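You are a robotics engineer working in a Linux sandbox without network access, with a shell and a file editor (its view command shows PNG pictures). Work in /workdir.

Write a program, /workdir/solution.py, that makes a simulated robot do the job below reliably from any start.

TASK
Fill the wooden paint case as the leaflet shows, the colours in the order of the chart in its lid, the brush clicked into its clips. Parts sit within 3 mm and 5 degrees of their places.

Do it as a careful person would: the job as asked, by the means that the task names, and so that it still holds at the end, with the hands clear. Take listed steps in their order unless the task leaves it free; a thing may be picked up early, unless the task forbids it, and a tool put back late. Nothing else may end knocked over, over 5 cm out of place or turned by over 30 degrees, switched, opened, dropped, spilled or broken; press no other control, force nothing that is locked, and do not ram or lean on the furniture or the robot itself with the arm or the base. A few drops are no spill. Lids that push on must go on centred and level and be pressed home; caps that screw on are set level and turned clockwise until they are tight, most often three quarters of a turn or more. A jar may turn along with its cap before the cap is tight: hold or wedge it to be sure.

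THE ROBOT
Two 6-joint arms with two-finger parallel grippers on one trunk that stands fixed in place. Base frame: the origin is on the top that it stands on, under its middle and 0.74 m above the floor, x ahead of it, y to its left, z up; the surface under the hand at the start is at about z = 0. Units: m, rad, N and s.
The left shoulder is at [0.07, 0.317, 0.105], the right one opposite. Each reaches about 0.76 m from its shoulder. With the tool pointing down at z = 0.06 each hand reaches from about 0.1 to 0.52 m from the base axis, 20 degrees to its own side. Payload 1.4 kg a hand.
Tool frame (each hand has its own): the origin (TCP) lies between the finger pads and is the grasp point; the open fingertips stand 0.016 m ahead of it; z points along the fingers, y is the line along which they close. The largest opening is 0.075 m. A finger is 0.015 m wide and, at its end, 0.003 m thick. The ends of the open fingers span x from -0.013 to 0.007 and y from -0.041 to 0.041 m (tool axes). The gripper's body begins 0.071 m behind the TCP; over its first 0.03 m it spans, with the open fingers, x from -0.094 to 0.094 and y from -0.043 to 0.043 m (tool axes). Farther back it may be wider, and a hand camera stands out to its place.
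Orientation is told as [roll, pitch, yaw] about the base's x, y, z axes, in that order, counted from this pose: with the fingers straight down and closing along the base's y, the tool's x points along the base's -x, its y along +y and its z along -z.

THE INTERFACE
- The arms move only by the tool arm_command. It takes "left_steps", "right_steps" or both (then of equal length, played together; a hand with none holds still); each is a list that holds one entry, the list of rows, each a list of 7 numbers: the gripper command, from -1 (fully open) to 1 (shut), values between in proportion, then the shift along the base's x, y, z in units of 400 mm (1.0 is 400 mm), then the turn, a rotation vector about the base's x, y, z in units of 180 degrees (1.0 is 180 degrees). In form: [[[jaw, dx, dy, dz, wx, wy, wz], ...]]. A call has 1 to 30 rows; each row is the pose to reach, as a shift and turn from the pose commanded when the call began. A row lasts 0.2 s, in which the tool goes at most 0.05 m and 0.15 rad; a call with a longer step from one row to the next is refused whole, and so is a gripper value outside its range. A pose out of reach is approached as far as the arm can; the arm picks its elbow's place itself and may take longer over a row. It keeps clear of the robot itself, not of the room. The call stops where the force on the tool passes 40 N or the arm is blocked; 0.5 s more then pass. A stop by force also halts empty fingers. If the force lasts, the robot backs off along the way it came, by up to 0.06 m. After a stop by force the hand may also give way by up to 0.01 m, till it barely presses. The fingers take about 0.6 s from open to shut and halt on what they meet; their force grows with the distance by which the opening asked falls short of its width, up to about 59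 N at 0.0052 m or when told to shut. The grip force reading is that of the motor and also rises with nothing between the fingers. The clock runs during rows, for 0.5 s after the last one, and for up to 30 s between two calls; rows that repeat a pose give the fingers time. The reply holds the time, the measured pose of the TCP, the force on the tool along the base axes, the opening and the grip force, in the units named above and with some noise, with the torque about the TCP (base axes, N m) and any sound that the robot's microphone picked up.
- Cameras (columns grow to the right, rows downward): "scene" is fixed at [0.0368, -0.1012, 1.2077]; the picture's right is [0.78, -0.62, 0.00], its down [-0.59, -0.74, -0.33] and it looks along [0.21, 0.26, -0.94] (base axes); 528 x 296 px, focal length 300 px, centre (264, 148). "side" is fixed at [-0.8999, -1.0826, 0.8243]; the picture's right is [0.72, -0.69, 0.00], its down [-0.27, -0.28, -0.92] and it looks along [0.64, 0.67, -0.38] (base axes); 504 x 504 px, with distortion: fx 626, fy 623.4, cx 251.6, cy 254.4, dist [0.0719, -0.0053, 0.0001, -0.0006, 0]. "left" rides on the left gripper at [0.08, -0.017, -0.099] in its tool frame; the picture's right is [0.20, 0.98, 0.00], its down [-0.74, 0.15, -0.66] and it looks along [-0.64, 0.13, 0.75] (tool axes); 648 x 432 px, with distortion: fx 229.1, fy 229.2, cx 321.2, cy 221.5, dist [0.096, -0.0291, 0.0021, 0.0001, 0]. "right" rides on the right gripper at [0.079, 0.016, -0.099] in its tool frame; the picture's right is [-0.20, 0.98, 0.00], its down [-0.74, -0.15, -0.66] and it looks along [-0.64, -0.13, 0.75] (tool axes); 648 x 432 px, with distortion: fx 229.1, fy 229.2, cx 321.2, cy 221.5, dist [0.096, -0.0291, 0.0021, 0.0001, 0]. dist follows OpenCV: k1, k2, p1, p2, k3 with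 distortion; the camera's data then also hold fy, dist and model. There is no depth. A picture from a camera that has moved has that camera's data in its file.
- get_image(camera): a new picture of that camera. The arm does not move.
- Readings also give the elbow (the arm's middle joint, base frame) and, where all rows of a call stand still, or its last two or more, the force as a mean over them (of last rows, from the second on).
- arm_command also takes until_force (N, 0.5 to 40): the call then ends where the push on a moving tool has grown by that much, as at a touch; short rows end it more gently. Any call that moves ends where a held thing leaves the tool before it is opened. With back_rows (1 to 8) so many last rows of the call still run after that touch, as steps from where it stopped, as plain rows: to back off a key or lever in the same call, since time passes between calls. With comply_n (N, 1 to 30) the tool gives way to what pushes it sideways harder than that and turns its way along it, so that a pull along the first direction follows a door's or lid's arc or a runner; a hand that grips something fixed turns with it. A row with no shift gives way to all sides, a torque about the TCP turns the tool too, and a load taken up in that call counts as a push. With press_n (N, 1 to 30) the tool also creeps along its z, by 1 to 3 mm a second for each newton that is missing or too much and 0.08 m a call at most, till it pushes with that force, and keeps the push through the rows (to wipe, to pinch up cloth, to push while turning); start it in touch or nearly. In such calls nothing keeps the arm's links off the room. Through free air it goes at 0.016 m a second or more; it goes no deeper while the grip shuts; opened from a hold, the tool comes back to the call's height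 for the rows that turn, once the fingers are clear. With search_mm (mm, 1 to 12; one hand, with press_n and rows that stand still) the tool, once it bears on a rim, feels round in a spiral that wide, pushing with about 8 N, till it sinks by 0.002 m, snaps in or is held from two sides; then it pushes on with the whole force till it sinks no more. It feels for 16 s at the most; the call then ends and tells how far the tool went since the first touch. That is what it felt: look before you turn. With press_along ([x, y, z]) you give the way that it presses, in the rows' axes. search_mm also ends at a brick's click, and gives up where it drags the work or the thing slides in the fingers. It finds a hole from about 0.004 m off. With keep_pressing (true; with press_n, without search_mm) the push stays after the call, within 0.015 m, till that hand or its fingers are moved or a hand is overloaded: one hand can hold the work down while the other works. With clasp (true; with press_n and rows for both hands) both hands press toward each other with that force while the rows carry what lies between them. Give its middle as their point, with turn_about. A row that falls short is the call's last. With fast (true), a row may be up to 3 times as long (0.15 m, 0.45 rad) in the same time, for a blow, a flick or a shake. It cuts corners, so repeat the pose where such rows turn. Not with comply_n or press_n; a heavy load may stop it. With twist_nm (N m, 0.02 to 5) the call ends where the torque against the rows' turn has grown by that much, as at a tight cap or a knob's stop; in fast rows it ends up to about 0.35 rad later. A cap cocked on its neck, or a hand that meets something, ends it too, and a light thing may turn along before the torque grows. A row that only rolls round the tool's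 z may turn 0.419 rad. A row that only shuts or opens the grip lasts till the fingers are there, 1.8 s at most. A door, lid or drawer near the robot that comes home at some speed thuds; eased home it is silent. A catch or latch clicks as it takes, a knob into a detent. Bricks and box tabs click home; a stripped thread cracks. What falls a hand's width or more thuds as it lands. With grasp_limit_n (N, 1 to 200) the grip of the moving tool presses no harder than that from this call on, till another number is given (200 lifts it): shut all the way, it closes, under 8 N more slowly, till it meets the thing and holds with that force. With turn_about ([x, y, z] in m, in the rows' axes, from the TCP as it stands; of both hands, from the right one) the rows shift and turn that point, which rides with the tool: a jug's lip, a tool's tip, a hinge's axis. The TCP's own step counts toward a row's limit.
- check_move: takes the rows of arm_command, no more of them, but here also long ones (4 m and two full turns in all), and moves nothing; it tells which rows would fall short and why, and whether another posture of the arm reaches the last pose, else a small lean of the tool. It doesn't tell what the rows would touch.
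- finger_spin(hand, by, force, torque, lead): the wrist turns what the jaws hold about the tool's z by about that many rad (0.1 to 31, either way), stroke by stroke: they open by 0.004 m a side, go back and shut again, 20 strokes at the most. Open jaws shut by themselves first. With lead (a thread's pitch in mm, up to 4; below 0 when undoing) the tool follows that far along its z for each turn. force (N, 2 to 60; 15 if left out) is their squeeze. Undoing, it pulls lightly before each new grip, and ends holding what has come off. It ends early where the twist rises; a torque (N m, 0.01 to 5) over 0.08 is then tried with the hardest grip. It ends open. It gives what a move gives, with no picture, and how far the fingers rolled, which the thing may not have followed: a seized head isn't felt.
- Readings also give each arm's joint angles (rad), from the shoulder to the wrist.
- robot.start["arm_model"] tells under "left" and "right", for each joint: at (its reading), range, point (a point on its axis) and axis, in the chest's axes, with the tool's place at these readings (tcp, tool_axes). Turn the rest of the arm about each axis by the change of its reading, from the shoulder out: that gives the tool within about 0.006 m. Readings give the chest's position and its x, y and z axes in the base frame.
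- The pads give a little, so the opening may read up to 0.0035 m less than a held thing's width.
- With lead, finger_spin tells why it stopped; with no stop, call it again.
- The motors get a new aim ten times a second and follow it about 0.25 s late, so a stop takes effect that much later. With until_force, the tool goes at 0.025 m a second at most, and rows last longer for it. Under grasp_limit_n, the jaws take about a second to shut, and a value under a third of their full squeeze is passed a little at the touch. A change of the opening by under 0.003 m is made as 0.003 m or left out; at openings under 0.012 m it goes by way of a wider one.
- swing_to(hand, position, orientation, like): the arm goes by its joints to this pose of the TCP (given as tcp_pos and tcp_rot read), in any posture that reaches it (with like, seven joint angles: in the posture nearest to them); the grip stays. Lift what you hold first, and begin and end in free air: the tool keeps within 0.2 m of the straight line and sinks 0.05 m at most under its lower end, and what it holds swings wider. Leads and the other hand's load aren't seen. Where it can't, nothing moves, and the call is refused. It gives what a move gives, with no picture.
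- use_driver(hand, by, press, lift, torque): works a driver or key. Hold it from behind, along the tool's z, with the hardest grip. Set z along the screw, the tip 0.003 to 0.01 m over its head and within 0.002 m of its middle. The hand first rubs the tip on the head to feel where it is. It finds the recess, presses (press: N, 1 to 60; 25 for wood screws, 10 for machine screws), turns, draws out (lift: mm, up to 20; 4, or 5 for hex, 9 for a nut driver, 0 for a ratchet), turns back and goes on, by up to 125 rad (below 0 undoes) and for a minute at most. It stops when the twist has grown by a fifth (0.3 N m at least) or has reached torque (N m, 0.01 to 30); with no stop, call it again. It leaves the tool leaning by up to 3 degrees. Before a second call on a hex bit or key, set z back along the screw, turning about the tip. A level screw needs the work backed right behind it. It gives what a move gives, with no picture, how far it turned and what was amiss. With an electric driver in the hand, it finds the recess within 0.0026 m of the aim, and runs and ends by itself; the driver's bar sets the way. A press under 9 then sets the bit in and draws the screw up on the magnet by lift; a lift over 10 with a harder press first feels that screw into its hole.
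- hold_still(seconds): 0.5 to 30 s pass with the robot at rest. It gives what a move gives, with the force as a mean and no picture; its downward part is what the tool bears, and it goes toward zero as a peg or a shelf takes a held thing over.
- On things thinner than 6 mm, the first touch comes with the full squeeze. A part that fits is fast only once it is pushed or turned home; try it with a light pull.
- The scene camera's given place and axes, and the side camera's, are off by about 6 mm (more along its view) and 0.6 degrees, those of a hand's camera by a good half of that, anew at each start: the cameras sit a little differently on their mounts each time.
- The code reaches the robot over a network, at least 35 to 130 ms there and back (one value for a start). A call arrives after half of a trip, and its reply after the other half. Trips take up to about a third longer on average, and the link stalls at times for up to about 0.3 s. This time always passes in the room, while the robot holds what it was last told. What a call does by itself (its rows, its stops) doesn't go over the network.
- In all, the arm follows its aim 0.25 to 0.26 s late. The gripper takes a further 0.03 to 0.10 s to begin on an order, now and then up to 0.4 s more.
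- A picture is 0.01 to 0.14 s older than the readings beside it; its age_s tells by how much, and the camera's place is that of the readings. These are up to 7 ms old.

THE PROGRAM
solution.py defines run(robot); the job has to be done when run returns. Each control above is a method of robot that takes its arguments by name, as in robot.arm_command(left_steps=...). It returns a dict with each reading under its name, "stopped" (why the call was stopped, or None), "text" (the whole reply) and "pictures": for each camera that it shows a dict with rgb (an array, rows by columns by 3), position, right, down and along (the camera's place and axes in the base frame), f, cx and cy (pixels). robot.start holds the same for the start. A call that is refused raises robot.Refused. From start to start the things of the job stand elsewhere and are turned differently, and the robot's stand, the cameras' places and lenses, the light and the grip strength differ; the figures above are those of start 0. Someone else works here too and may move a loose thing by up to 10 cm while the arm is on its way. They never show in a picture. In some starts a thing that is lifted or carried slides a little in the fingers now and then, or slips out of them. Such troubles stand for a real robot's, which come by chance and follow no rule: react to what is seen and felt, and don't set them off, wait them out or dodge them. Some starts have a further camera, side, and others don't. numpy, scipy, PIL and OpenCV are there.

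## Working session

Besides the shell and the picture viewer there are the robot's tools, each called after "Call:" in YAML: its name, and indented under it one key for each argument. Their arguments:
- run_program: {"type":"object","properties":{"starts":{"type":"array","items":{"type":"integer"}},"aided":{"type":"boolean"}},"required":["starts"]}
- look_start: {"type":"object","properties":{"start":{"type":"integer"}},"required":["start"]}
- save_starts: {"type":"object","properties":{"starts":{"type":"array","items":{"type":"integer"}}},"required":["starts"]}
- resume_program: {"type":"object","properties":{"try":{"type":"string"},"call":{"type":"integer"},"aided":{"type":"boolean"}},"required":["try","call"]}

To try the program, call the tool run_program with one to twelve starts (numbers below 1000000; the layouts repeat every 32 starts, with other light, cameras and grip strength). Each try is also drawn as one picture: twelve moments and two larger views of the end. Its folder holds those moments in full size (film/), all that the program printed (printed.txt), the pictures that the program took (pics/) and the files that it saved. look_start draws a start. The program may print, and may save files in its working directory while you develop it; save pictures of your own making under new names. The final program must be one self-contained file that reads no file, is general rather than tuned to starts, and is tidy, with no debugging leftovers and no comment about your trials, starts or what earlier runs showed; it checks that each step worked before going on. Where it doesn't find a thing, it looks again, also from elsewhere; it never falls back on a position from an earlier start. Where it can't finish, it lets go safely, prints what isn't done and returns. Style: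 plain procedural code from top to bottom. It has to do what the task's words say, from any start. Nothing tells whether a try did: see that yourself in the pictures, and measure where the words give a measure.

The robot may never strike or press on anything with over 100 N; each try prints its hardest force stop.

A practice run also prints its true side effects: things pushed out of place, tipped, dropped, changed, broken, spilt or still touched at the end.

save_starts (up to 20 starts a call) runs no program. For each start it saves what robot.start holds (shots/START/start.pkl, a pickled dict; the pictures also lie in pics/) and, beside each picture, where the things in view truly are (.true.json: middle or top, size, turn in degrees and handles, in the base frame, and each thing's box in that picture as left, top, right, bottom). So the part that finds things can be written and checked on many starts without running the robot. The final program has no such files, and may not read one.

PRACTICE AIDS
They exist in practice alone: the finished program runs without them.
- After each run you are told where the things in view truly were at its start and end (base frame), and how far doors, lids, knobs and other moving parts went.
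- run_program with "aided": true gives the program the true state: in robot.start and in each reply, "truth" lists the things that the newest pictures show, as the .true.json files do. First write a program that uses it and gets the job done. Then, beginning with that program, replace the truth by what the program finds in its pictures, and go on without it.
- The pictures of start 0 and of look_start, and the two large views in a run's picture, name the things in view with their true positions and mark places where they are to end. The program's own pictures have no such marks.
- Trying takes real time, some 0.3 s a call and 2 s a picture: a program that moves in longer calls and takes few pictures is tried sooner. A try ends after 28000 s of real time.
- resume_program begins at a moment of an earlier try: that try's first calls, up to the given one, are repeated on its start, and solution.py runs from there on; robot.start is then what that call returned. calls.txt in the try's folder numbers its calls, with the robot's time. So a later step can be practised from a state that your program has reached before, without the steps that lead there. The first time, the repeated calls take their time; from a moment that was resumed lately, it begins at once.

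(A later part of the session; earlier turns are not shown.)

View /workdir/v/a.png

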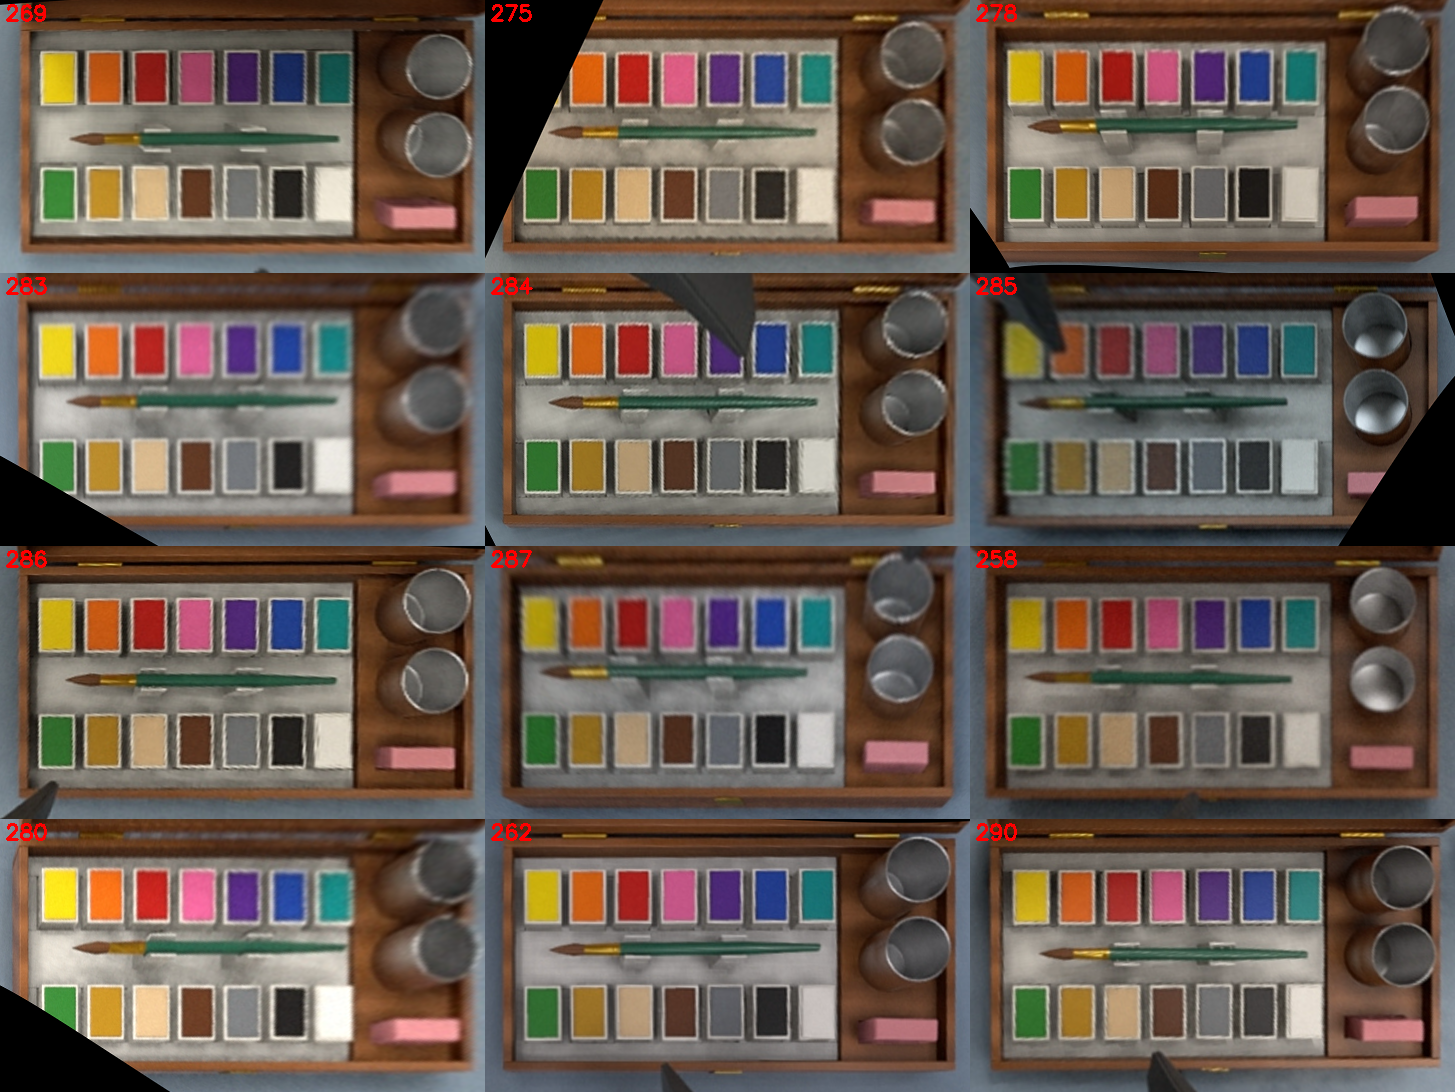

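```bash
cd /workdir && grep -vE ' load | loc | IN ' runs/025_start280/log.txt | cut -c1-170 | awk 'NR>20' | head -120
```

```text
   c208 DOWN pink False true [0.355, 0.498, 0.008] tilt 0 in case frame [-218.8 53.3 8.0]
pink call 208 ('left', 2.4, 'w', 36, 'lean', -17, '', '') 0.1s
   NO WAY IN
   c228 DOWN pink False true [0.367, -0.028, 0.008] tilt 0 in case frame [259.2 -166.5 8.0]
pink call 228 ('left', 3.5, 'w', 24, 'lean', -16, '', '') 0.2s
   pecks ['[0.3 -0.2 -0.2]', '[0.9 0.1 -1.5]']
   c251 seat pink True n1  0.99/0.83 [0.5 0.2 0.7 1.5 0.5] 0.99/0.83 [0.5 0.4 0.7 2.0 0.6] TRUE [0.5 -0.4 -1.5]
purple call 251 ('left', 2.9, 'w', 36, 'lean', -16, '', '') 0.1s
   pecks ['[-0.0 -0.7 -0.4]', '[-0.0 -0.7 -4.3]']
   c280 seat purple True n1  1.00/0.85 [0.4 0.2 -0.1 -0.2 -0.3] 0.99/0.85 [0.9 0.3 -0.3 -0.1 -1.2] TRUE [-0.4 -0.1 -1.5]
blue call 280 ('left', 8.7, 'w', 41, 'lean', -24, '', 'via spot') 3.2s
   c300 DOWN blue False true [0.265, -0.168, 0.008] tilt 0 in case frame [340.4 -319.5 8.0]
blue call 300 ('left', 1.8, 'w', 36, 'lean', -16, '', '') 0.1s
   pecks ['[0.7 -0.3 -0.3]', '[-0.2 -0.9 -4.1]']
   c320 seat blue True n1  0.96/0.85 [0.0 0.2 -0.1 0.2 0.1] 0.99/0.85 [0.3 0.2 -0.2 0.1 -0.4] TRUE [-0.4 -0.3 -1.5]
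teal call 320 ('left', 6.1, 'w', 24, 'lean', -40, '', '') 0.1s
   pecks ['[0.8 0.7 0.2]', '[0.4 0.7 -4.1]']
   c345 seat teal True n1  0.97/0.73 [0.7 0.7 -0.2 0.5 -0.2] 0.97/0.73 [0.4 2.2 -1.0 1.0 -0.3] TRUE [-0.0 0.5 -1.5]
green call 345 ('left', 1.8, 'w', 36, 'lean', -16, '', '') 0.2s
   pecks ['[1.0 0.1 -2.1]', '[0.6 0.2 -4.1]']
   c369 seat green True n1  0.92/0.85 [0.4 -0.1 -0.3 0.2 0.4] 0.94/0.85 [0.9 0.1 -0.7 0.7 0.0] TRUE [0.0 -0.5 -1.5]
   SEEK gold 369
   found True
gold call 371 ('left', 8.4, 'w', 31, 'lean', 24, '', 'via spot') 2.0s
   c391 DOWN gold False true [0.188, 0.179, 0.008] tilt 0 in case frame [-5.3 -236.6 8.0]
gold call 391 ('left', 1.0, 'w', 36, 'lean', 0, '', '') 0.2s
   pecks ['[0.1 -1.2 0.4]', '[-0.3 -1.5 -3.5]']
   c414 seat gold True n1  0.99/0.77 [0.4 0.2 -0.3 0.2 -0.3] 0.99/0.77 [0.8 0.3 -0.7 0.6 -0.9] TRUE [-0.5 0.7 -1.5]
beige call 414 ('left', 3.3, 'w', 24, 'lean', -16, '', '') 0.1s
   pecks ['[-0.1 -0.1 1.0]', '[1.0 -0.2 -3.0]']
   c438 seat beige True n1  0.99/0.73 [0.1 0.2 0.6 1.3 0.3] 0.99/0.73 [0.0 0.3 0.7 1.7 0.6] TRUE [-0.0 -0.8 -1.5]
brown call 438 ('left', 1.1, 'w', 36, 'lean', 0, '', '') 0.2s
   pecks ['[-0.2 -0.2 3.1]', '[-1.3 0.1 3.1]', '[-0.2 -2.1 -0.5]', '[-0.6 -2.5 -4.1]']
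   c467 seat brown True n1  0.99/0.85 [0.3 0.1 -0.4 0.1 -0.2] 0.99/0.85 [0.8 0.4 -1.0 0.8 -0.9] TRUE [0.4 -0.0 -1.5]
grey call 467 ('left', 12.3, 'w', 25, 'lean', -23, '', 'via spot') 2.1s
   c486 DOWN grey False true [0.189, 0.038, 0.008] tilt 0 in case frame [121.9 -297.6 8.0]
grey call 486 ('left', 1.1, 'w', 36, 'lean', 0, '', '') 0.2s
   pecks ['[-0.3 -0.8 0.1]', '[-0.7 -1.3 -3.5]']
   c506 seat grey True n1  0.98/0.75 [0.3 0.2 0.2 0.3 -0.2] 0.98/0.75 [0.6 0.4 -0.1 1.0 -0.5] TRUE [0.3 -0.2 -1.5]
black call 506 None 1.2s
   better case pose True 7.6s
SLIDE 506 [80.3 20.2 0.1 0.0 -0.0 0.0] []
   slid [-1.7 0.2 -0.7 0.2 -0.1 0.1]
black call 530 None 1.4s
   better case pose False 7.5s
DRAG 530 black 16.5 true [0.759, 0.471, 0.008] tilt 0 in case frame [-92.8 384.6 8.0]
   !! 531 stopped in row 29 (left hand): the arm was blocked (forearm on somethi ['the left forearm leant on something, up to 17 N', 'stopped in row 29 (left hand): the a
PRINT 531 the left arm stopped in row 29 (left hand): the arm was blocked (forearm on something outside); the commanded pose is now the measured one
black call 533 None 1.6s
   better case pose False 7.6s
DRAG 533 black 16.5 true [0.759, 0.471, 0.008] tilt 0 in case frame [-0.5 360.1 8.0]
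   LOST black (0.94, 1.0)
   dragged true [0.703, 0.457, 0.008] tilt 0 in case frame [-28.5 309.6 8.0]
   SEEK black 543
   found True
black call 545 ('left', 11.1, 'w', 39, 'lean', -48, '', 'via spot') 1.8s
   LOST black (0.37, 1.0)
   c566 DOWN black False true [0.266, -0.036, 0.008] tilt 0 in case frame [34.0 -346.2 8.0]
   SEEK black 566
   found True
black call 570 ('left', 1.1, 'w', 36, 'lean', 0, '', '') 0.2s
   LOST case (0.26, 0.31)
PRINT 582 the insert is not where it was
   SEEK case 582
   found False
PRINT 599 the case cannot be found
   SEEK case 599
   found False
PRINT 620 the case cannot be found
   SEEK case 621
   found False
PRINT 638 the case cannot be found
   SEEK case 638
   found False
PRINT 656 the case cannot be found
   SEEK case 656
   found False
PRINT 676 the case cannot be found
   SEEK case 676
   found True
   c704 DOWN black False true [0.193, 0.002, 0.008] tilt 0 in case frame [-43.6 -373.7 8.0]
white call 704 ('left', 1.3, 'w', 36, 'lean', -8, '', '') 0.2s
   LOST case (0.3, 0.27)
PRINT 714 the insert is not where it was
   SEEK case 714
   found False
PRINT 733 the case cannot be found
   SEEK case 734
   found True
   NO WAY IN
   c748 DOWN white False true [0.296, 0.04, 0.008] tilt 0 in case frame [-1.1 -272.4 8.0]
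white call 748 ('left', 2.4, 'w', 24, 'lean', -16, '', '') 0.2s
   pecks ['[0.3 0.1 -0.2]', '[0.2 -0.9 -3.1]']
   c770 seat white True n1  0.96/0.61 [0.2 0.6 -0.1 0.3 0.1] 0.96/0.61 [0.1 1.2 -0.6 0.7 0.3] TRUE [-0.3 0.8 -1.5]
first dipper call 770 ('left', 1.9, 'w', 40, 'lean', -32, '', '') 0.4s
   pecks ['[0.5 -1.1 -6.3]', '[3.7 2.0 -10.3]']
   c794 seat first dipper True n1  0.91/1.00 [-0.2 0.1 0.3 -0.1 -0.5] 0.91/1.00 [-0.5 -0.1 0.5 -0.2 -0.4] 
   SEEK second dipper 794
   found True
second dipper call 796 None 1.6s
   better case pose True 8.9s
SLIDE 796 [-82.2 11.0 0.4 0.0 0.0 -0.0] []
   slid [3.9 -1.2 0.9 0.1 -0.1 -1.6]
second dipper call 822 ('left', 8.6, 'w', 41, 'lean', -47, '', 'via spot') 2.6s
   c840 DOWN second dipper False 
second dipper call 840 ('left', 0.5, 'w', 40, 'lean', 8, '', '') 0.9s
   pecks ['[-0.9 3.0 -6.9]', '[3.3 -1.6 -10.4]']
   c865 seat second dipper True n1  0.97/1.00 [0.6 0.8 -0.1 -0.5 0.2] 0.95/1.00 [0.8 1.1 0.1 -0.0 -0.3] 
eraser call 865 ('left', 1.6, 'w', 14, 'lean', -16, '', '') 0.2s
   pecks ['[-0.8 -2.1 -1.0]', '[-0.3 -1.2 -10.9]']
   c892 seat eraser True n1  1.00/1.00 [-0.4 -0.0 0.0 0.2 -1.0] 1.00/1.00 [-0.6 -0.0 0.2 0.2 -0.9] 
brush call 892 None 2.3s
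   better case pose True 8.0s
SLIDE 892 [0.5 -72.8 0.0 0.0 -0.0 0.0] []
   slid [0.8 9.0 0.3 -0.2 -0.1 3.9]
brush call 914 ('left', 71.9, 'w', 8, 'lean', -18, '', 'via spot') 8.4s
   better case pose False 7.2s
   c938 DOWN brush False 
brush call 938 None 7.6s
   better case pose True 5.9s
```

```bash
cd /workdir && cat src/b_shapes.py src/d_move.py
```

```text
# ---------------------------------------------------------------- shapes for keeping clear (mm)

def block(x, y, z, rounding=0, pose=np.eye(4)):
    """A box given by its three ranges, with its upright edges rounded."""
    span = np.array([x, y, z]) * MM
    return pose @ shift(*span.mean(1)), np.ptp(span, axis=1) / 2, rounding * MM


LID = shift(0, 76 * MM, 28 * MM) @ spin(0, -15 * DEG)
SHEET = spin(1, 30 * DEG)
MAST = shift(0, 0, 75 * MM) @ spin(1, -19 * DEG)
BLOCKS = {
    'case': [block((-148, 148), (-76, -70), (0, 26)), block((-148, 148), (70, 78), (0, 28)),
             block((-148, -142), (-76, 76), (0, 26)), block((142, 148), (-76, 76), (0, 26)),
             block((78, 148), (-76, 76), (0, 20)), block((-148, 148), (-76, 76), (0, 6.5)),
             block((-148, 148), (20, 24), (0, 153), pose=LID),
             block((-148, 148), (0, 24), (0, 6), pose=LID), block((-148, 148), (0, 24), (146, 153), pose=LID),
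             block((-148, -142), (0, 24), (0, 153), pose=LID), block((142, 148), (0, 24), (0, 153), pose=LID)],
    'insert': [block((-109.4, 109.4), (-69.4, 69.4), (0, 10)),
               block((-38, -22), (-7.5, 7.5), (10, 31)), block((22, 38), (-7.5, 7.5), (10, 31))],
    'pan': [block((-12, 12), (-18, 18), (0, 16))],
    'dipper': [block((-20, 20), (-20, 20), (0, 34), 20)],
    'eraser': [block((-20, 20), (-7, 7), (0, 26))],
    'brush': [block((-85, 85), (-4, 4), (-4, 4))],
    'rest': [block((-38, 38), (-15, 15), (0, 6)), block((-37, -26), (-15, 15), (0, 16)),
             block((26, 37), (-15, 15), (0, 16))],
    'leaflet': [block((-3, 60), (-215, 215), (0, 340), pose=SHEET), block((50, 200), (-215, 215), (0, 90)),
                block((100, 200), (-215, 215), (0, 180))],
    'stand': [block((-55, 55), (-55, 55), (0, 60), 55), block((-38, 38), (-38, 38), (0, 125), 38),
              block((-35, 35), (-35, 35), (0, 520), 35, MAST), block((-220, -50), (-80, 80), (530, 750)),
              block((15, 105), (195, 405), (0, 12)), block((15, 105), (-405, -195), (0, 12)),
              block((15, 105), (255, 345), (0, 140), 45), block((15, 105), (-345, -255), (0, 140), 45)],
}

FINGER = np.array([[x, y, -h, .3 + .035 * (h + 16)]
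                   for h in (-16, -12, -8, -4, 0, 6, 12, 20, 29, 38, 46, 52, 62)
                   for x in np.linspace(np.interp(h, [-16, 0, 20, 37, 46, 52], [-5, -17, -32, -47, -62, -96]),
                                        np.interp(h, [-16, 20, 55], [7.3, 8, 11]), 4)
                   for y in (0, np.interp(h, [-16, 12, 38, 50], [2.6, 7, 17.4, 21]))]) * MM
PALM = np.array([[x, y, -77, 10] for x in (-87, -67, -47, -26, -5) for y in (-36, -12, 12, 36)]
                + [[-78, y, -98, 20] for y in (-12, 12)] + [[-44, 0, -h, 34] for h in (108, 130, 152, 174, 196)]) * MM
CAMERA_BALLS = np.array([[86, -17, -107, 18]] + [[x, -x / 5, x / 9 - 119, 10] for x in range(-6, 75, 13)]) * MM
LINK_BALLS = {1: np.array([[0, 0, z, 52] for z in (125, 170, 215, 264)]) * MM,
              2: np.array([[x, 0, 60, 46] for x in (40, 80, 120, 160, 200, 245)]) * MM,
              3: np.array([[0, 0, -74, 40], [62, 0, -74, 43], [55, 0, -25, 38]]) * MM}


def finger_points(width):
    finger = FINGER + np.multiply.outer(width, [[0, .5, 0, 0]])
    return np.concatenate([finger * [1, -1, 1, 1], finger], -2)


def surface_points(kind):
    points = []
    for pose, half, rounding in BLOCKS[kind]:
        p = grid(*[np.linspace(-h, h, 2 + int(h / .011)) for h in half])
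        if rounding:
            p[:, :2] *= np.minimum(1, rounding / (norm(p[:, :2]) + 1e-9))[:, None]
        points.append(apply(pose, p))
    return np.vstack(points)


def placed(kind, pose):
    return [(pose @ T, half, rounding) for T, half, rounding in BLOCKS[kind]]


def as_balls(points):
    return np.concatenate([points, 0 * points[..., :1]], -1)


def distances(balls, blocks, horizon=.03):
    """Least distance of each set of balls (x, y, z, radius) from the blocks, up to a horizon."""
    every = balls.reshape(-1, 4)
    x, y, z, radius = np.ascontiguousarray(every.T)
    least = np.full(len(every), horizon)
    for pose, half, rounding in blocks:
        extent = np.abs(pose[:3, :3]) @ half + horizon
        near = np.flatnonzero(np.abs(x - pose[0, 3]) - radius < extent[0])
        near = near[(np.abs(y[near] - pose[1, 3]) - radius[near] < extent[1])
                    & (z[near] - pose[2, 3] - radius[near] < extent[2])]
        d = np.abs((every[near, :3] - pose[:3, 3]) @ pose[:3, :3]) - half + [rounding, rounding, 0]
        side = np.hypot(np.maximum(d[:, 0], 0), np.maximum(d[:, 1], 0)) + np.minimum(d[:, :2].max(1), 0) - rounding
        gap = np.hypot(np.maximum(side, 0), np.maximum(d[:, 2], 0)) + np.minimum(np.maximum(side, d[:, 2]), 0)
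        least[near] = np.minimum(least[near], gap - radius[near])
    return least.reshape(balls.shape[:-1]).min(-1)


def arm_balls(arm, q, width, load=None):
    """Balls that cover the links, the hand, and the fingers with the points of their load."""
    frames = links(true_base(arm), q + joint_errors(arm.cal, gravity(q), arm.way))

    def carried(frame, balls):
        centres = apply(frame, balls[..., :3])
        return np.concatenate([centres, np.broadcast_to(balls[..., 3:], centres.shape[:-1] + (1,))], -1)

    hand = np.vstack([PALM, CAMERA_BALLS * [1, arm.side, 1, 1]])
    tips = carried(frames[-1], finger_points(width))
    if load is not None:
        tips = np.concatenate([tips, carried(frames[-1], as_balls(load))], -2)
    return np.concatenate([carried(frames[k], b) for k, b in LINK_BALLS.items()], -2), carried(frames[-1], hand), tips


BASES = [block((12, 108), (y - 118, y + 118), (0, 64)) for y in (-300, 300)]


def own_room(arm, body, hand, tips):
    """How far the hand is from where the robot refuses to move it: near its bases, its shoulder and its upper arm."""
    outer = np.concatenate([hand, tips[:, ::5]], -2)
    room = distances(outer, BASES, .06)
    outer[:, len(PALM):hand.shape[1], 3] -= .016
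    shoulder = norm(outer[..., :3] - arm.base[:3, 3] - [0, 0, .114]) - .081
    upper_arm = norm(outer[:, None, :, :3] - body[:, :4, None, :3]).min(1) - .06
    return np.minimum(room, (np.minimum(shoulder, upper_arm) - outer[..., 3]).min(1)) - arm.caution


def clearance(arm, q, width, blocks, load=None, floor=0.):
    """Room that is left at each posture; negative if it collides or passes a joint limit."""
    room, width = np.full(len(q), -1.), np.broadcast_to(width, len(q))
    valid = np.flatnonzero(((q >= LOWER) & (q <= UPPER)).all(-1))
    for k in range(0, len(valid), 500):
        part = valid[k:k + 500]
        body, hand, tips = arm_balls(arm, q[part], width[part], load)
        balls = np.concatenate([body, hand, tips], -2)
        room[part] = np.minimum.reduce([distances(balls, blocks), own_room(arm, body, hand, tips),
                                        (balls[:, 4:, 2] - balls[:, 4:, 3]).min(-1) - floor])
    return room

# ---------------------------------------------------------------- moving

world = Bag()


class Trouble(Exception):
    """A step did not go as planned."""


def read_tool(reply, name):
    turn = Rotation.from_euler('xyz', reply[name + '_tcp_rot']).as_rotvec()
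    return motion(np.r_[reply[name + '_tcp_pos'], turn]) @ DOWN


def note(reply):
    world.heard += str(reply.get('heard', ''))
    for arm in world.arms:
        q = joints_for(arm.base, read_tool(reply, arm.name))
        arm.way = np.clip(arm.way + (q[0] - arm.q[0]) / (.1 * DEG), -1, 1)
        arm.q, arm.width = q, reply[arm.name + '_grip_width']
    return reply


def swing(arm, q):
    """Go a short way by the joints; this also sets the commanded posture afresh."""
    T = links(arm.base, q)[-1]
    angles = Rotation.from_matrix((T @ DOWN)[:3, :3]).as_euler('xyz')
    note(world.robot.swing_to(hand=arm.name, position=T[:3, 3].tolist(), orientation=angles.tolist()))
    arm.aim = q


def play(arm, postures, opening=None, **options):
    """Command these postures, a row each."""
    if arm.astray:
        arm.astray = False
        swing(arm, np.clip(arm.q, LOWER, UPPER))
    if opening is not None:
        arm.opening = float(np.clip(opening, 0, FULL_OPEN))
    for k in range(0, len(postures), 30):
        part = np.array(postures[k:k + 30])
        start, tools = links(arm.base, arm.aim)[-1], links(arm.base, part)[-1]
        rows = np.c_[np.full(len(part), 1 - 2 * arm.opening / FULL_OPEN), (tools - start)[:, :3, 3] / .4,
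                     twist(tools @ inv(start))[:, 3:] / np.pi]
        reply = note(world.robot.arm_command(**{arm.name + '_steps': [rows.tolist()]}, **options))
        for step in np.diff(np.vstack([arm.aim, part]), axis=0):
            arm.drag = np.clip(arm.drag + step, -FRICTION, FRICTION)
        arm.aim = part[-1]
        fell_short = 'out of reach' in reply['text']
        if reply['stopped'] or fell_short:
            arm.aim, arm.astray = arm.q, True
            arm.caution += .004 * ("robot's body" in reply['text'])
            if arm.held and 'left the tool' in str(reply['stopped']):
                arm.width = 0.
            raise Trouble(f"the {arm.name} arm {reply['stopped'] or 'fell short'}")
    return reply


def eased(arm, a, b, pace=.04):
    """Postures from a to b that start and end gently, at most pace metres a row."""
    tools = links(arm.base, np.linspace(a, b, 21))[-1]
    steps = twist(inv(tools[:-1]) @ tools[1:])
    rows = int(20 * max(norm(steps[:, :3]).max() / pace, norm(steps[:, 3:]).max() / (3.3 * pace)) * np.pi / 2) + 1
    return list(a + (b - a) * (.5 - .5 * np.cos(np.linspace(0, np.pi, rows + 1)[1:, None])))


def standing(skip=()):
    """Blocks of the robot's stand and of all things whose places are known."""
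    return BLOCKS['stand'] + [b for name, thing in world.things.items() if name not in skip and thing.pose is not None
                              for b in placed(thing.kind, thing.pose)]


def obstacles(arm, skip=()):
    """What an arm has to keep clear of while the other one is folded aside."""
    other = shift(.05, -.29 * arm.side, 0)
    walls = [block((0, 400), (-2000, 2000), (0, 2000), pose=spin(2, angle) @ shift(distance, 0, 0))
             for angle, distance in zip(WALL_ANGLES, world.table_reach)]
    return standing(skip) + walls + [block((-65, 65), (-65, 65), (0, 480), 65, other),
                                     block((-130, 130), (-130, 130), (200, 520), 130, other)]


WALL_ANGLES = np.arange(-60, 31, 7.5) * DEG
WALL_NORMALS = np.array([np.cos(WALL_ANGLES), np.sin(WALL_ANGLES)])
JOINT_WEIGHTS = np.array([1, 1, .8, .5, .5, .25])


def waypoints(arm, ends, count):
    """Random postures: some with the tool drawn up or back from either end, the others raised anywhere in between."""
    tools = links(arm.base, ends)[-1][np.arange(count // 2) % 2]
    size, back = RANDOM.uniform(.01, .18, (len(tools), 1)), RANDOM.uniform(0, 1, (len(tools), 1))
    jolt = size * RANDOM.normal(size=(len(tools), 6)) * [.3, .3, .2, 1.5, 1.5, 2.5]
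    drawn = joints_for(arm.base, along((1 - back) * [0, 0, 1] - back * tools[:, :3, 2], size) @ tools @ motion(jolt))
    share, spread = np.clip(RANDOM.uniform(-.7, 1.7, (count, 1)), 0, 1), RANDOM.uniform(.05, .9, (count, 1))
    raised = ends[0] + share * (ends[1] - ends[0])
    raised += spread * (RANDOM.normal(size=(count, 6)) * [.3, .3, .3, .3, .2, .5] + [0, -.8, 0, 0, 0, 0])
    return np.clip(np.vstack([drawn, raised]), LOWER + .03, UPPER - .03)


def route(arm, goal, room):
    """Postures that lead to the goal in straight legs; room(q) tells the clearance. None if no way is found."""
    ends = np.array([np.clip(arm.aim, LOWER, UPPER), goal])
    end_room = np.minimum(room(ends), .015) - .002

    def lack(q):
        away = norm((q[:, None] - ends) * JOINT_WEIGHTS)
        return np.minimum(wanted, (end_room + .04 * away).min(1)) - room(q)

    for count, wanted in ((0, .015), (100, .015), (200, .011), (300, .007)):
        nodes = waypoints(arm, ends, count) if count else ends[:0]
        nodes = np.vstack([ends, nodes[lack(nodes) < 0]])
        spots = nodes * JOINT_WEIGHTS
        legs = spots - spots[:, None]
        cost, checked = norm(legs) ** 1.3 + .15, np.eye(len(nodes), dtype=bool)
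        for _ in range(1 + count):
            length, before = dijkstra(cost, indices=1, return_predecessors=True)
            if np.isinf(length[0]):
                break
            path = [0]
            while path[-1] != 1:
                path.append(before[path[-1]])
            for i, j in zip(path, path[1:]):
                if not checked[i, j]:
                    q = np.linspace(nodes[i], nodes[j], 3 + int(norm(legs[i, j]) / .02))[1:-1]
                    lacking = lack(q)
                    if lacking.max() > 0:
                        # Other legs that pass close by the same spot will be blocked as well.
                        to_spot = q[lacking.argmax()] * JOINT_WEIGHTS - spots[:, None]
                        share = np.clip((to_spot * legs).sum(2) / (norm(legs) ** 2 + 1e-9), 0, 1)
                        radius = min(.01 + 4 * min(lacking.max(), .04), .4 * norm(to_spot[:2]).min() + 1e-4)
                        cost[(norm(to_spot - share[..., None] * legs) < radius) & ~checked] = np.inf
                        break
                    checked[i, j] = checked[j, i] = True
            else:
                return list(nodes[path[1:]])
    return None


def room_for(arm, floor=.035):
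    """Clearance for travel. Until the tall things are known, the hand keeps high and near its base."""
    blocks = obstacles(arm, skip=[arm.held and arm.held.name])
    load = apply(arm.held.in_hand, surface_points(arm.held.kind)) if arm.held else None
    case = world.things['case']
    if world.surveyed and case.pose is not None or not floor:
        return lambda q: clearance(arm, q, arm.width, blocks, load, floor)
    if case.last is not None:
        blocks = blocks + placed('case', case.last)
    return lambda q: np.minimum(clearance(arm, q, arm.width, blocks, load, floor=.175),
                                .37 - norm((links(arm.base, q)[-1] - arm.base)[:, :2, 3]))


def note_sag(arm, weight):
    """At rest in free air, learn how far the joints stand off their command, friction aside."""
    arm.sag = arm.sag + weight * (np.clip(arm.aim - arm.q - arm.drag, -.03, .03) - arm.sag)


def park(arm):
    if not arm.parked:
        travel(arm, np.array([1.1 * arm.side, -.42, 1.72, 1.45, 0, 0]))
        arm.parked = True


def travel(arm, goal, opening=None):
    if arm.parked:
        for other in world.arms:
            park(other)
    path = route(arm, goal, room_for(arm))
    if path is None:
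        raise Trouble(f'no free way for the {arm.name} arm')
    arm.parked = False
    play(arm, [q for a, b in zip([arm.aim] + path, path) for q in eased(arm, a, b)] + path[-1:], opening)
    note_sag(arm, .8)


def set_up_arms(robot):
    world.robot, world.arms, world.heard = robot, [], ''
    for name, side in (('left', 1), ('right', -1)):
        mount = inv(read_tool(robot.start, name)) @ camera_pose(robot.start['pictures'][name])
        world.arms.append(Bag(name=name, side=side, base=shift(.06, .3 * side, 0), mount=mount, cal=np.zeros(30), way=0,
                              q=np.zeros(6), sag=np.zeros(6), drag=np.zeros(6), opening=FULL_OPEN,
                              held=None, parked=False, astray=False, caution=0.))
    note(robot.start)
    for arm in world.arms:
        arm.aim = arm.q


def wake_up():
    """Raise the arms clear of everything on the table and fold them aside."""
    for arm in world.arms:
        swing(arm, np.clip(arm.q - [0, .42, 0, 0, 0, 0], LOWER + .05, UPPER - .05))
    for arm in world.arms:
        park(arm)
```

```bash
cd /workdir && cat s5.py; sed -n 528,536p runs/025_start280/calls.txt | cut -c1-200; cat src/i_plan.py
```

```text
from q0 import *
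import sys,re
def at(run,c):
    n=max(int(re.findall(r'at(\d+)',f)[0]) for f in glob.glob(f'runs/{run}/at*.pkl') if int(re.findall(r'at(\d+)',f)[0])<=c);restore(f'runs/{run}/at{n}.pkl');return n
def closest(arm,q,w,skip):
    b,h,t=arm_balls(arm,q[None],np.array([w]));out=[]
    for nm,B in(('body',b[0]),('hand',h[0]),('tips',t[0])):
        for th in world.things.values():
            if th.pose is None or th.name in skip:continue
            for k,bl in enumerate(placed(th.kind,th.pose)):
                d=distances(B[:,None],[bl]);i=d.argmin()
                if d[i]<.006:out.append((round(d[i]*1e3,1),nm,th.name,k,(apply(inv(true_tool(arm,q)),B[i:i+1,:3])[0]*1e3).round().astype(int).tolist()))
    return sorted(out)[:3]
if __name__=='__main__':
    run='018_start1';JL=pickle.load(open(f'runs/{run}/joints.pkl','rb'))
    for name,cs in(('pink',(161,162,165,173,174,175)),('purple',(193,194,197,206,207))):
        at(run,cs[0])
        for j in JL:
            if j[0] in cs:
                arm=world.arms[j[1]=='right'];print(name,j[0],j[4],j[5]*100,closest(arm,j[3],j[6]+.001,[name]))
    F=fits(run,(160,166,172,176,192,198,205,209))
    show([draw(e,(200,20,440,200),3,False) for e in F][::2]+[draw(e,(200,20,440,200),3,False) for e in F][1::2],4)
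    cv2.imwrite('v/a.png',cv2.resize(cv2.imread('v/a.png'),None,fx=.6,fy=.6,interpolation=cv2.INTER_AREA))
528 1126.8 s arm_command
529 1129.1 s arm_command
530 1129.2 s get_image
531 1145.8 s arm_command
532 1146.7 s swing_to
533 1147.9 s arm_command
534 1158.9 s arm_command
535 1159.1 s get_image
536 1161.4 s arm_command


# ---------------------------------------------------------------- planning how a part gets to its place

HOVER = .035
PICK_GAP, PLACE_GAP, SLACK = .008, .002, .002
CASE_PLAY = .042  # how far the case may end from where it stood
LIFTS = np.array([0, .01, .022, HOVER])
HOME, AGAINST, DIPPED, READY, ABOVE = range(5)


def seat(kind, parent, place, leads, tilt, dip, ready, turn=0):
    """The ways into a place in the parent (mm, degrees), each as the poses from HOME to ABOVE and one for drawing back.

    The places have hardly any play. So a part comes down short of its place with its leading end
    tilted in, slides on until that end meets the wall, and levels out along that wall.
    """
    stages = np.array([[.5, 0, 0], [1.5, dip, 1], [-3, dip, 1], [-3, ready, 1], [-3, HOVER / MM, 1], [0, 25, 0]])
    stages = shift(stages[:, 0] * MM * (tilt > 0), 0, stages[:, 1] * MM) @ spin(1, stages[:, 2] * tilt * DEG)
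    home = flat(place[0] * MM, place[1] * MM, 0, place[2] * MM)
    return Bag(parent=parent, home=home @ spin(2, turn * DEG), leads=np.repeat(leads, len(TURNS[kind])) * DEG,
               paths=np.array([home @ spin(2, lead * DEG) @ stages @ spin(2, (turn - lead) * DEG) @ same
                               for lead in leads for same in TURNS[kind]]))


SEATS = {'insert': seat('insert', 'case', (-32.3, 0, 6.5), [180], 1, 12, 25),
         **{name: seat('pan', 'insert', (x, y, 4), (90, 270), 8, 3.7, 12) for name, (x, y) in zip(CHART, WELLS)},
         'first dipper': seat('dipper', 'case', (110, 46, 7.6), (0, 90, 180, 270), 11, 11.3, 19),
         'second dipper': seat('dipper', 'case', (110, -2, 7.6), (0, 90, 180, 270), 11, 11.3, 19),
         'eraser': seat('eraser', 'case', (110, -50, 7.6), (0, 180), 8, 9.4, 18),
         'brush': seat('brush', 'insert', (0, 0, 28), [0], 0, 6, 11, turn=180)}


def strain(arm, tools, widths, blocks, slack=0.):
    """Cost of each series of tool poses: it rises near obstacles and joint limits, and is infinite beyond them."""
    widths = np.broadcast_to(widths, tools.shape[:-3])
    cost = np.zeros(widths.shape)
    for stage in np.moveaxis(tools, -3, 0):
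        live = np.isfinite(cost)
        q = readings_for(arm, stage[live])
        room, margin = clearance(arm, q, widths[live], blocks), np.minimum(q - LOWER, UPPER - q).min(-1)
        here = 3 * np.exp(-np.maximum(room, -slack) / .002) + 3 * np.exp(-np.abs(margin) / .04) + np.abs(q[:, 4])
        cost[live] = np.maximum(cost[live], np.where((room > -slack) & (margin > .02 * (not slack)), here, np.inf))
    return cost


def ways_out(tools):
    """Straight up, or back along the fingers."""
    return np.stack([np.broadcast_to([0., 0., 1.], tools.shape[:-2] + (3,)), -tools[..., :3, 2]])


def pick_costs(arm, thing, poses, grips, blocks, slack=0.):
    """Costs of picking the part up, by way out, pose, turn and grip; and the tool poses."""
    tools = poses[:, None, None] @ TURNS[thing.kind][:, None] @ grips['pose']
    series = along(ways_out(tools)[..., None, :], LIFTS[:, None]) @ tools[..., None, :, :]
    return strain(arm, series, grips['width'] + PICK_GAP, blocks, slack) + grips['cost'], tools


def put_costs(arm, paths, grips, blocks, slack=0.):
    """Costs of following each path with each grip."""
    return strain(arm, paths[:, None] @ grips['pose'][:, None], grips['width'] + PLACE_GAP, blocks, slack)


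def seat_paths(thing):
    place = SEATS[thing.name]
    return world.things[place.parent].pose @ place.paths


def seat_costs(arm, thing):
    return put_costs(arm, seat_paths(thing), GRIPS[thing.kind], obstacles(arm, [thing.name])).min(0)


def free_spots(thing):
    """Paths down to some free spots of the table, and what it costs to take the part on from each to its seat."""
    distance = np.min([norm(CELLS - arm.base[:3, 3]) for arm in world.arms], 0)
    cells = RANDOM.permutation(CELLS[(distance > .17) & (distance < .45)
                                     & (CELLS[:, 0] > .12) & (np.abs(CELLS[:, 1]) < .5)])
    yaws = np.arange(0, {'dipper': 1, 'brush': 360}.get(thing.kind, 180), 30) * DEG
    poses = flat(cells[:, :1], cells[:, 1:2], yaws, .004 * (thing.kind == 'brush'))
    points = apply(poses, surface_points(thing.kind))
    blocks = standing([thing.name]) + [block((-160, 160), (-135, 0), (0, 30), pose=world.things['case'].pose)]
    room = distances(as_balls(points), blocks)
    poses = poses.reshape(-1, 4, 4)[np.argsort(-room.ravel(), kind='stable')[:min((room > .012).sum(), 20 * len(yaws))]]
    onward = 40 + 100 * norm((poses - seat_paths(thing)[0, HOME])[:, :2, 3])
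    for arm in world.arms:
        to_seat = seat_costs(arm, thing)
        useful = np.argsort(to_seat + GRIPS[thing.kind]['cost'])[:min(8, np.isfinite(to_seat).sum())]
        if len(useful) and len(poses):
            cost = pick_costs(arm, thing, poses, GRIPS[thing.kind][useful], obstacles(arm, [thing.name]))[0]
            onward = np.minimum(onward, (cost + to_seat[useful]).min((0, 2, 3)))
    return shift(0, 0, LIFTS) @ poses[:, None], onward


def best_pick(thing, grips, later_costs, slack=0.):
    """The cheapest way to pick the part up, given what it costs to go on with each grip; None if there is none."""
    best, pose = None, settled(thing.pose)
    pose = shift(0, 0, max(0, -apply(pose, surface_points(thing.kind))[:, 2].min())) @ pose
    for arm in world.arms:
        cost, tools = pick_costs(arm, thing, pose[None], grips, obstacles(arm, [thing.name]), slack)
        for hold in thing.holds_tried:
            cost += 1.5 * np.exp(-((grips['pose'] - hold)[:, :3, :3] ** 2).sum((1, 2)) / .1)
        least = cost.min((0, 1, 2))
        useful = np.argsort(least)[:min(30, np.isfinite(least).sum())]
        if len(useful):
            cost = cost[..., useful] + later_costs(arm, useful)
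            way, _, turn, k = np.unravel_index(cost.argmin(), cost.shape)
            if cost.min() < (best.cost if best else np.inf):
                tool = tools[0, turn, useful[k]]
                best = Bag(arm=arm, cost=cost.min(), hold=inv(pose) @ tool, grip=grips[useful[k]],
                           way=ways_out(tool)[way])
    return best


def plan_drag(thing):
    """How to draw a pan nearer that is too far out to be gripped; None if that isn't called for or can't be done."""
    way = min([(arm.base - thing.pose)[:3, 3] * [1, 1, 0] for arm in world.arms], key=norm)
    poses = along(way / norm(way), np.linspace(0, .06, 4)[:, None]) @ level(thing.pose)
    if thing.kind != 'pan' or thing.fallen or norm(way) < .66 or not vacant(poses, thing.name).all():
        return None
    grips = hooking_grips()

    def on_the_way(arm, useful):
        cost = pick_costs(arm, thing, poses, grips[useful], obstacles(arm, [thing.name]))[0]
        return cost.min(0).max(0) - grips['cost'][useful]

    pick = best_pick(thing, grips, on_the_way)
    return pick and Bag(**vars(pick), pull=(poses[-1] - poses[0])[:3, 3])


def plan_pick(thing, direct=True):
    """Take the part straight to its seat if that is easy enough, or else to a spot where it can be gripped anew."""
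    if thing.fallen:
        pick = best_pick(thing, fallen_grips(thing), lambda arm, useful: 0)
        return pick and Bag(**vars(pick), spots=free_spots(thing))
    grips = GRIPS[thing.kind]
    pick = best_pick(thing, grips, lambda arm, useful: seat_costs(arm, thing)[useful]) if direct else None
    if pick:
        pick.spots = None
        if pick.cost < 7:
            return pick
    paths, onward = free_spots(thing)

    def by_spot(arm, useful):
        put = put_costs(arm, (paths[:, None] @ TURNS[thing.kind][:, None]).reshape(-1, len(LIFTS), 4, 4), grips[useful],
                        obstacles(arm, [thing.name]))
        return (put + np.repeat(onward, len(TURNS[thing.kind]))[:, None]).min(0, initial=np.inf) + 3

    detour = best_pick(thing, grips, by_spot)
    for off_centre in (0, .5, -.5, .85, -.85):
        if not pick and not detour and thing.kind in SMALL:
            grips = rough_grips(thing.kind, off_centre)
            detour = best_pick(thing, grips, by_spot)
    if not pick and not detour and thing.kind == 'brush' and thing.last is not None:
        detour = best_pick(thing, grips, by_spot, slack=.008)  # it has rolled up against something: wedge a finger in
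    if detour and (not pick or detour.cost < pick.cost):
        pick, pick.spots = detour, (paths, onward)
    return pick
```

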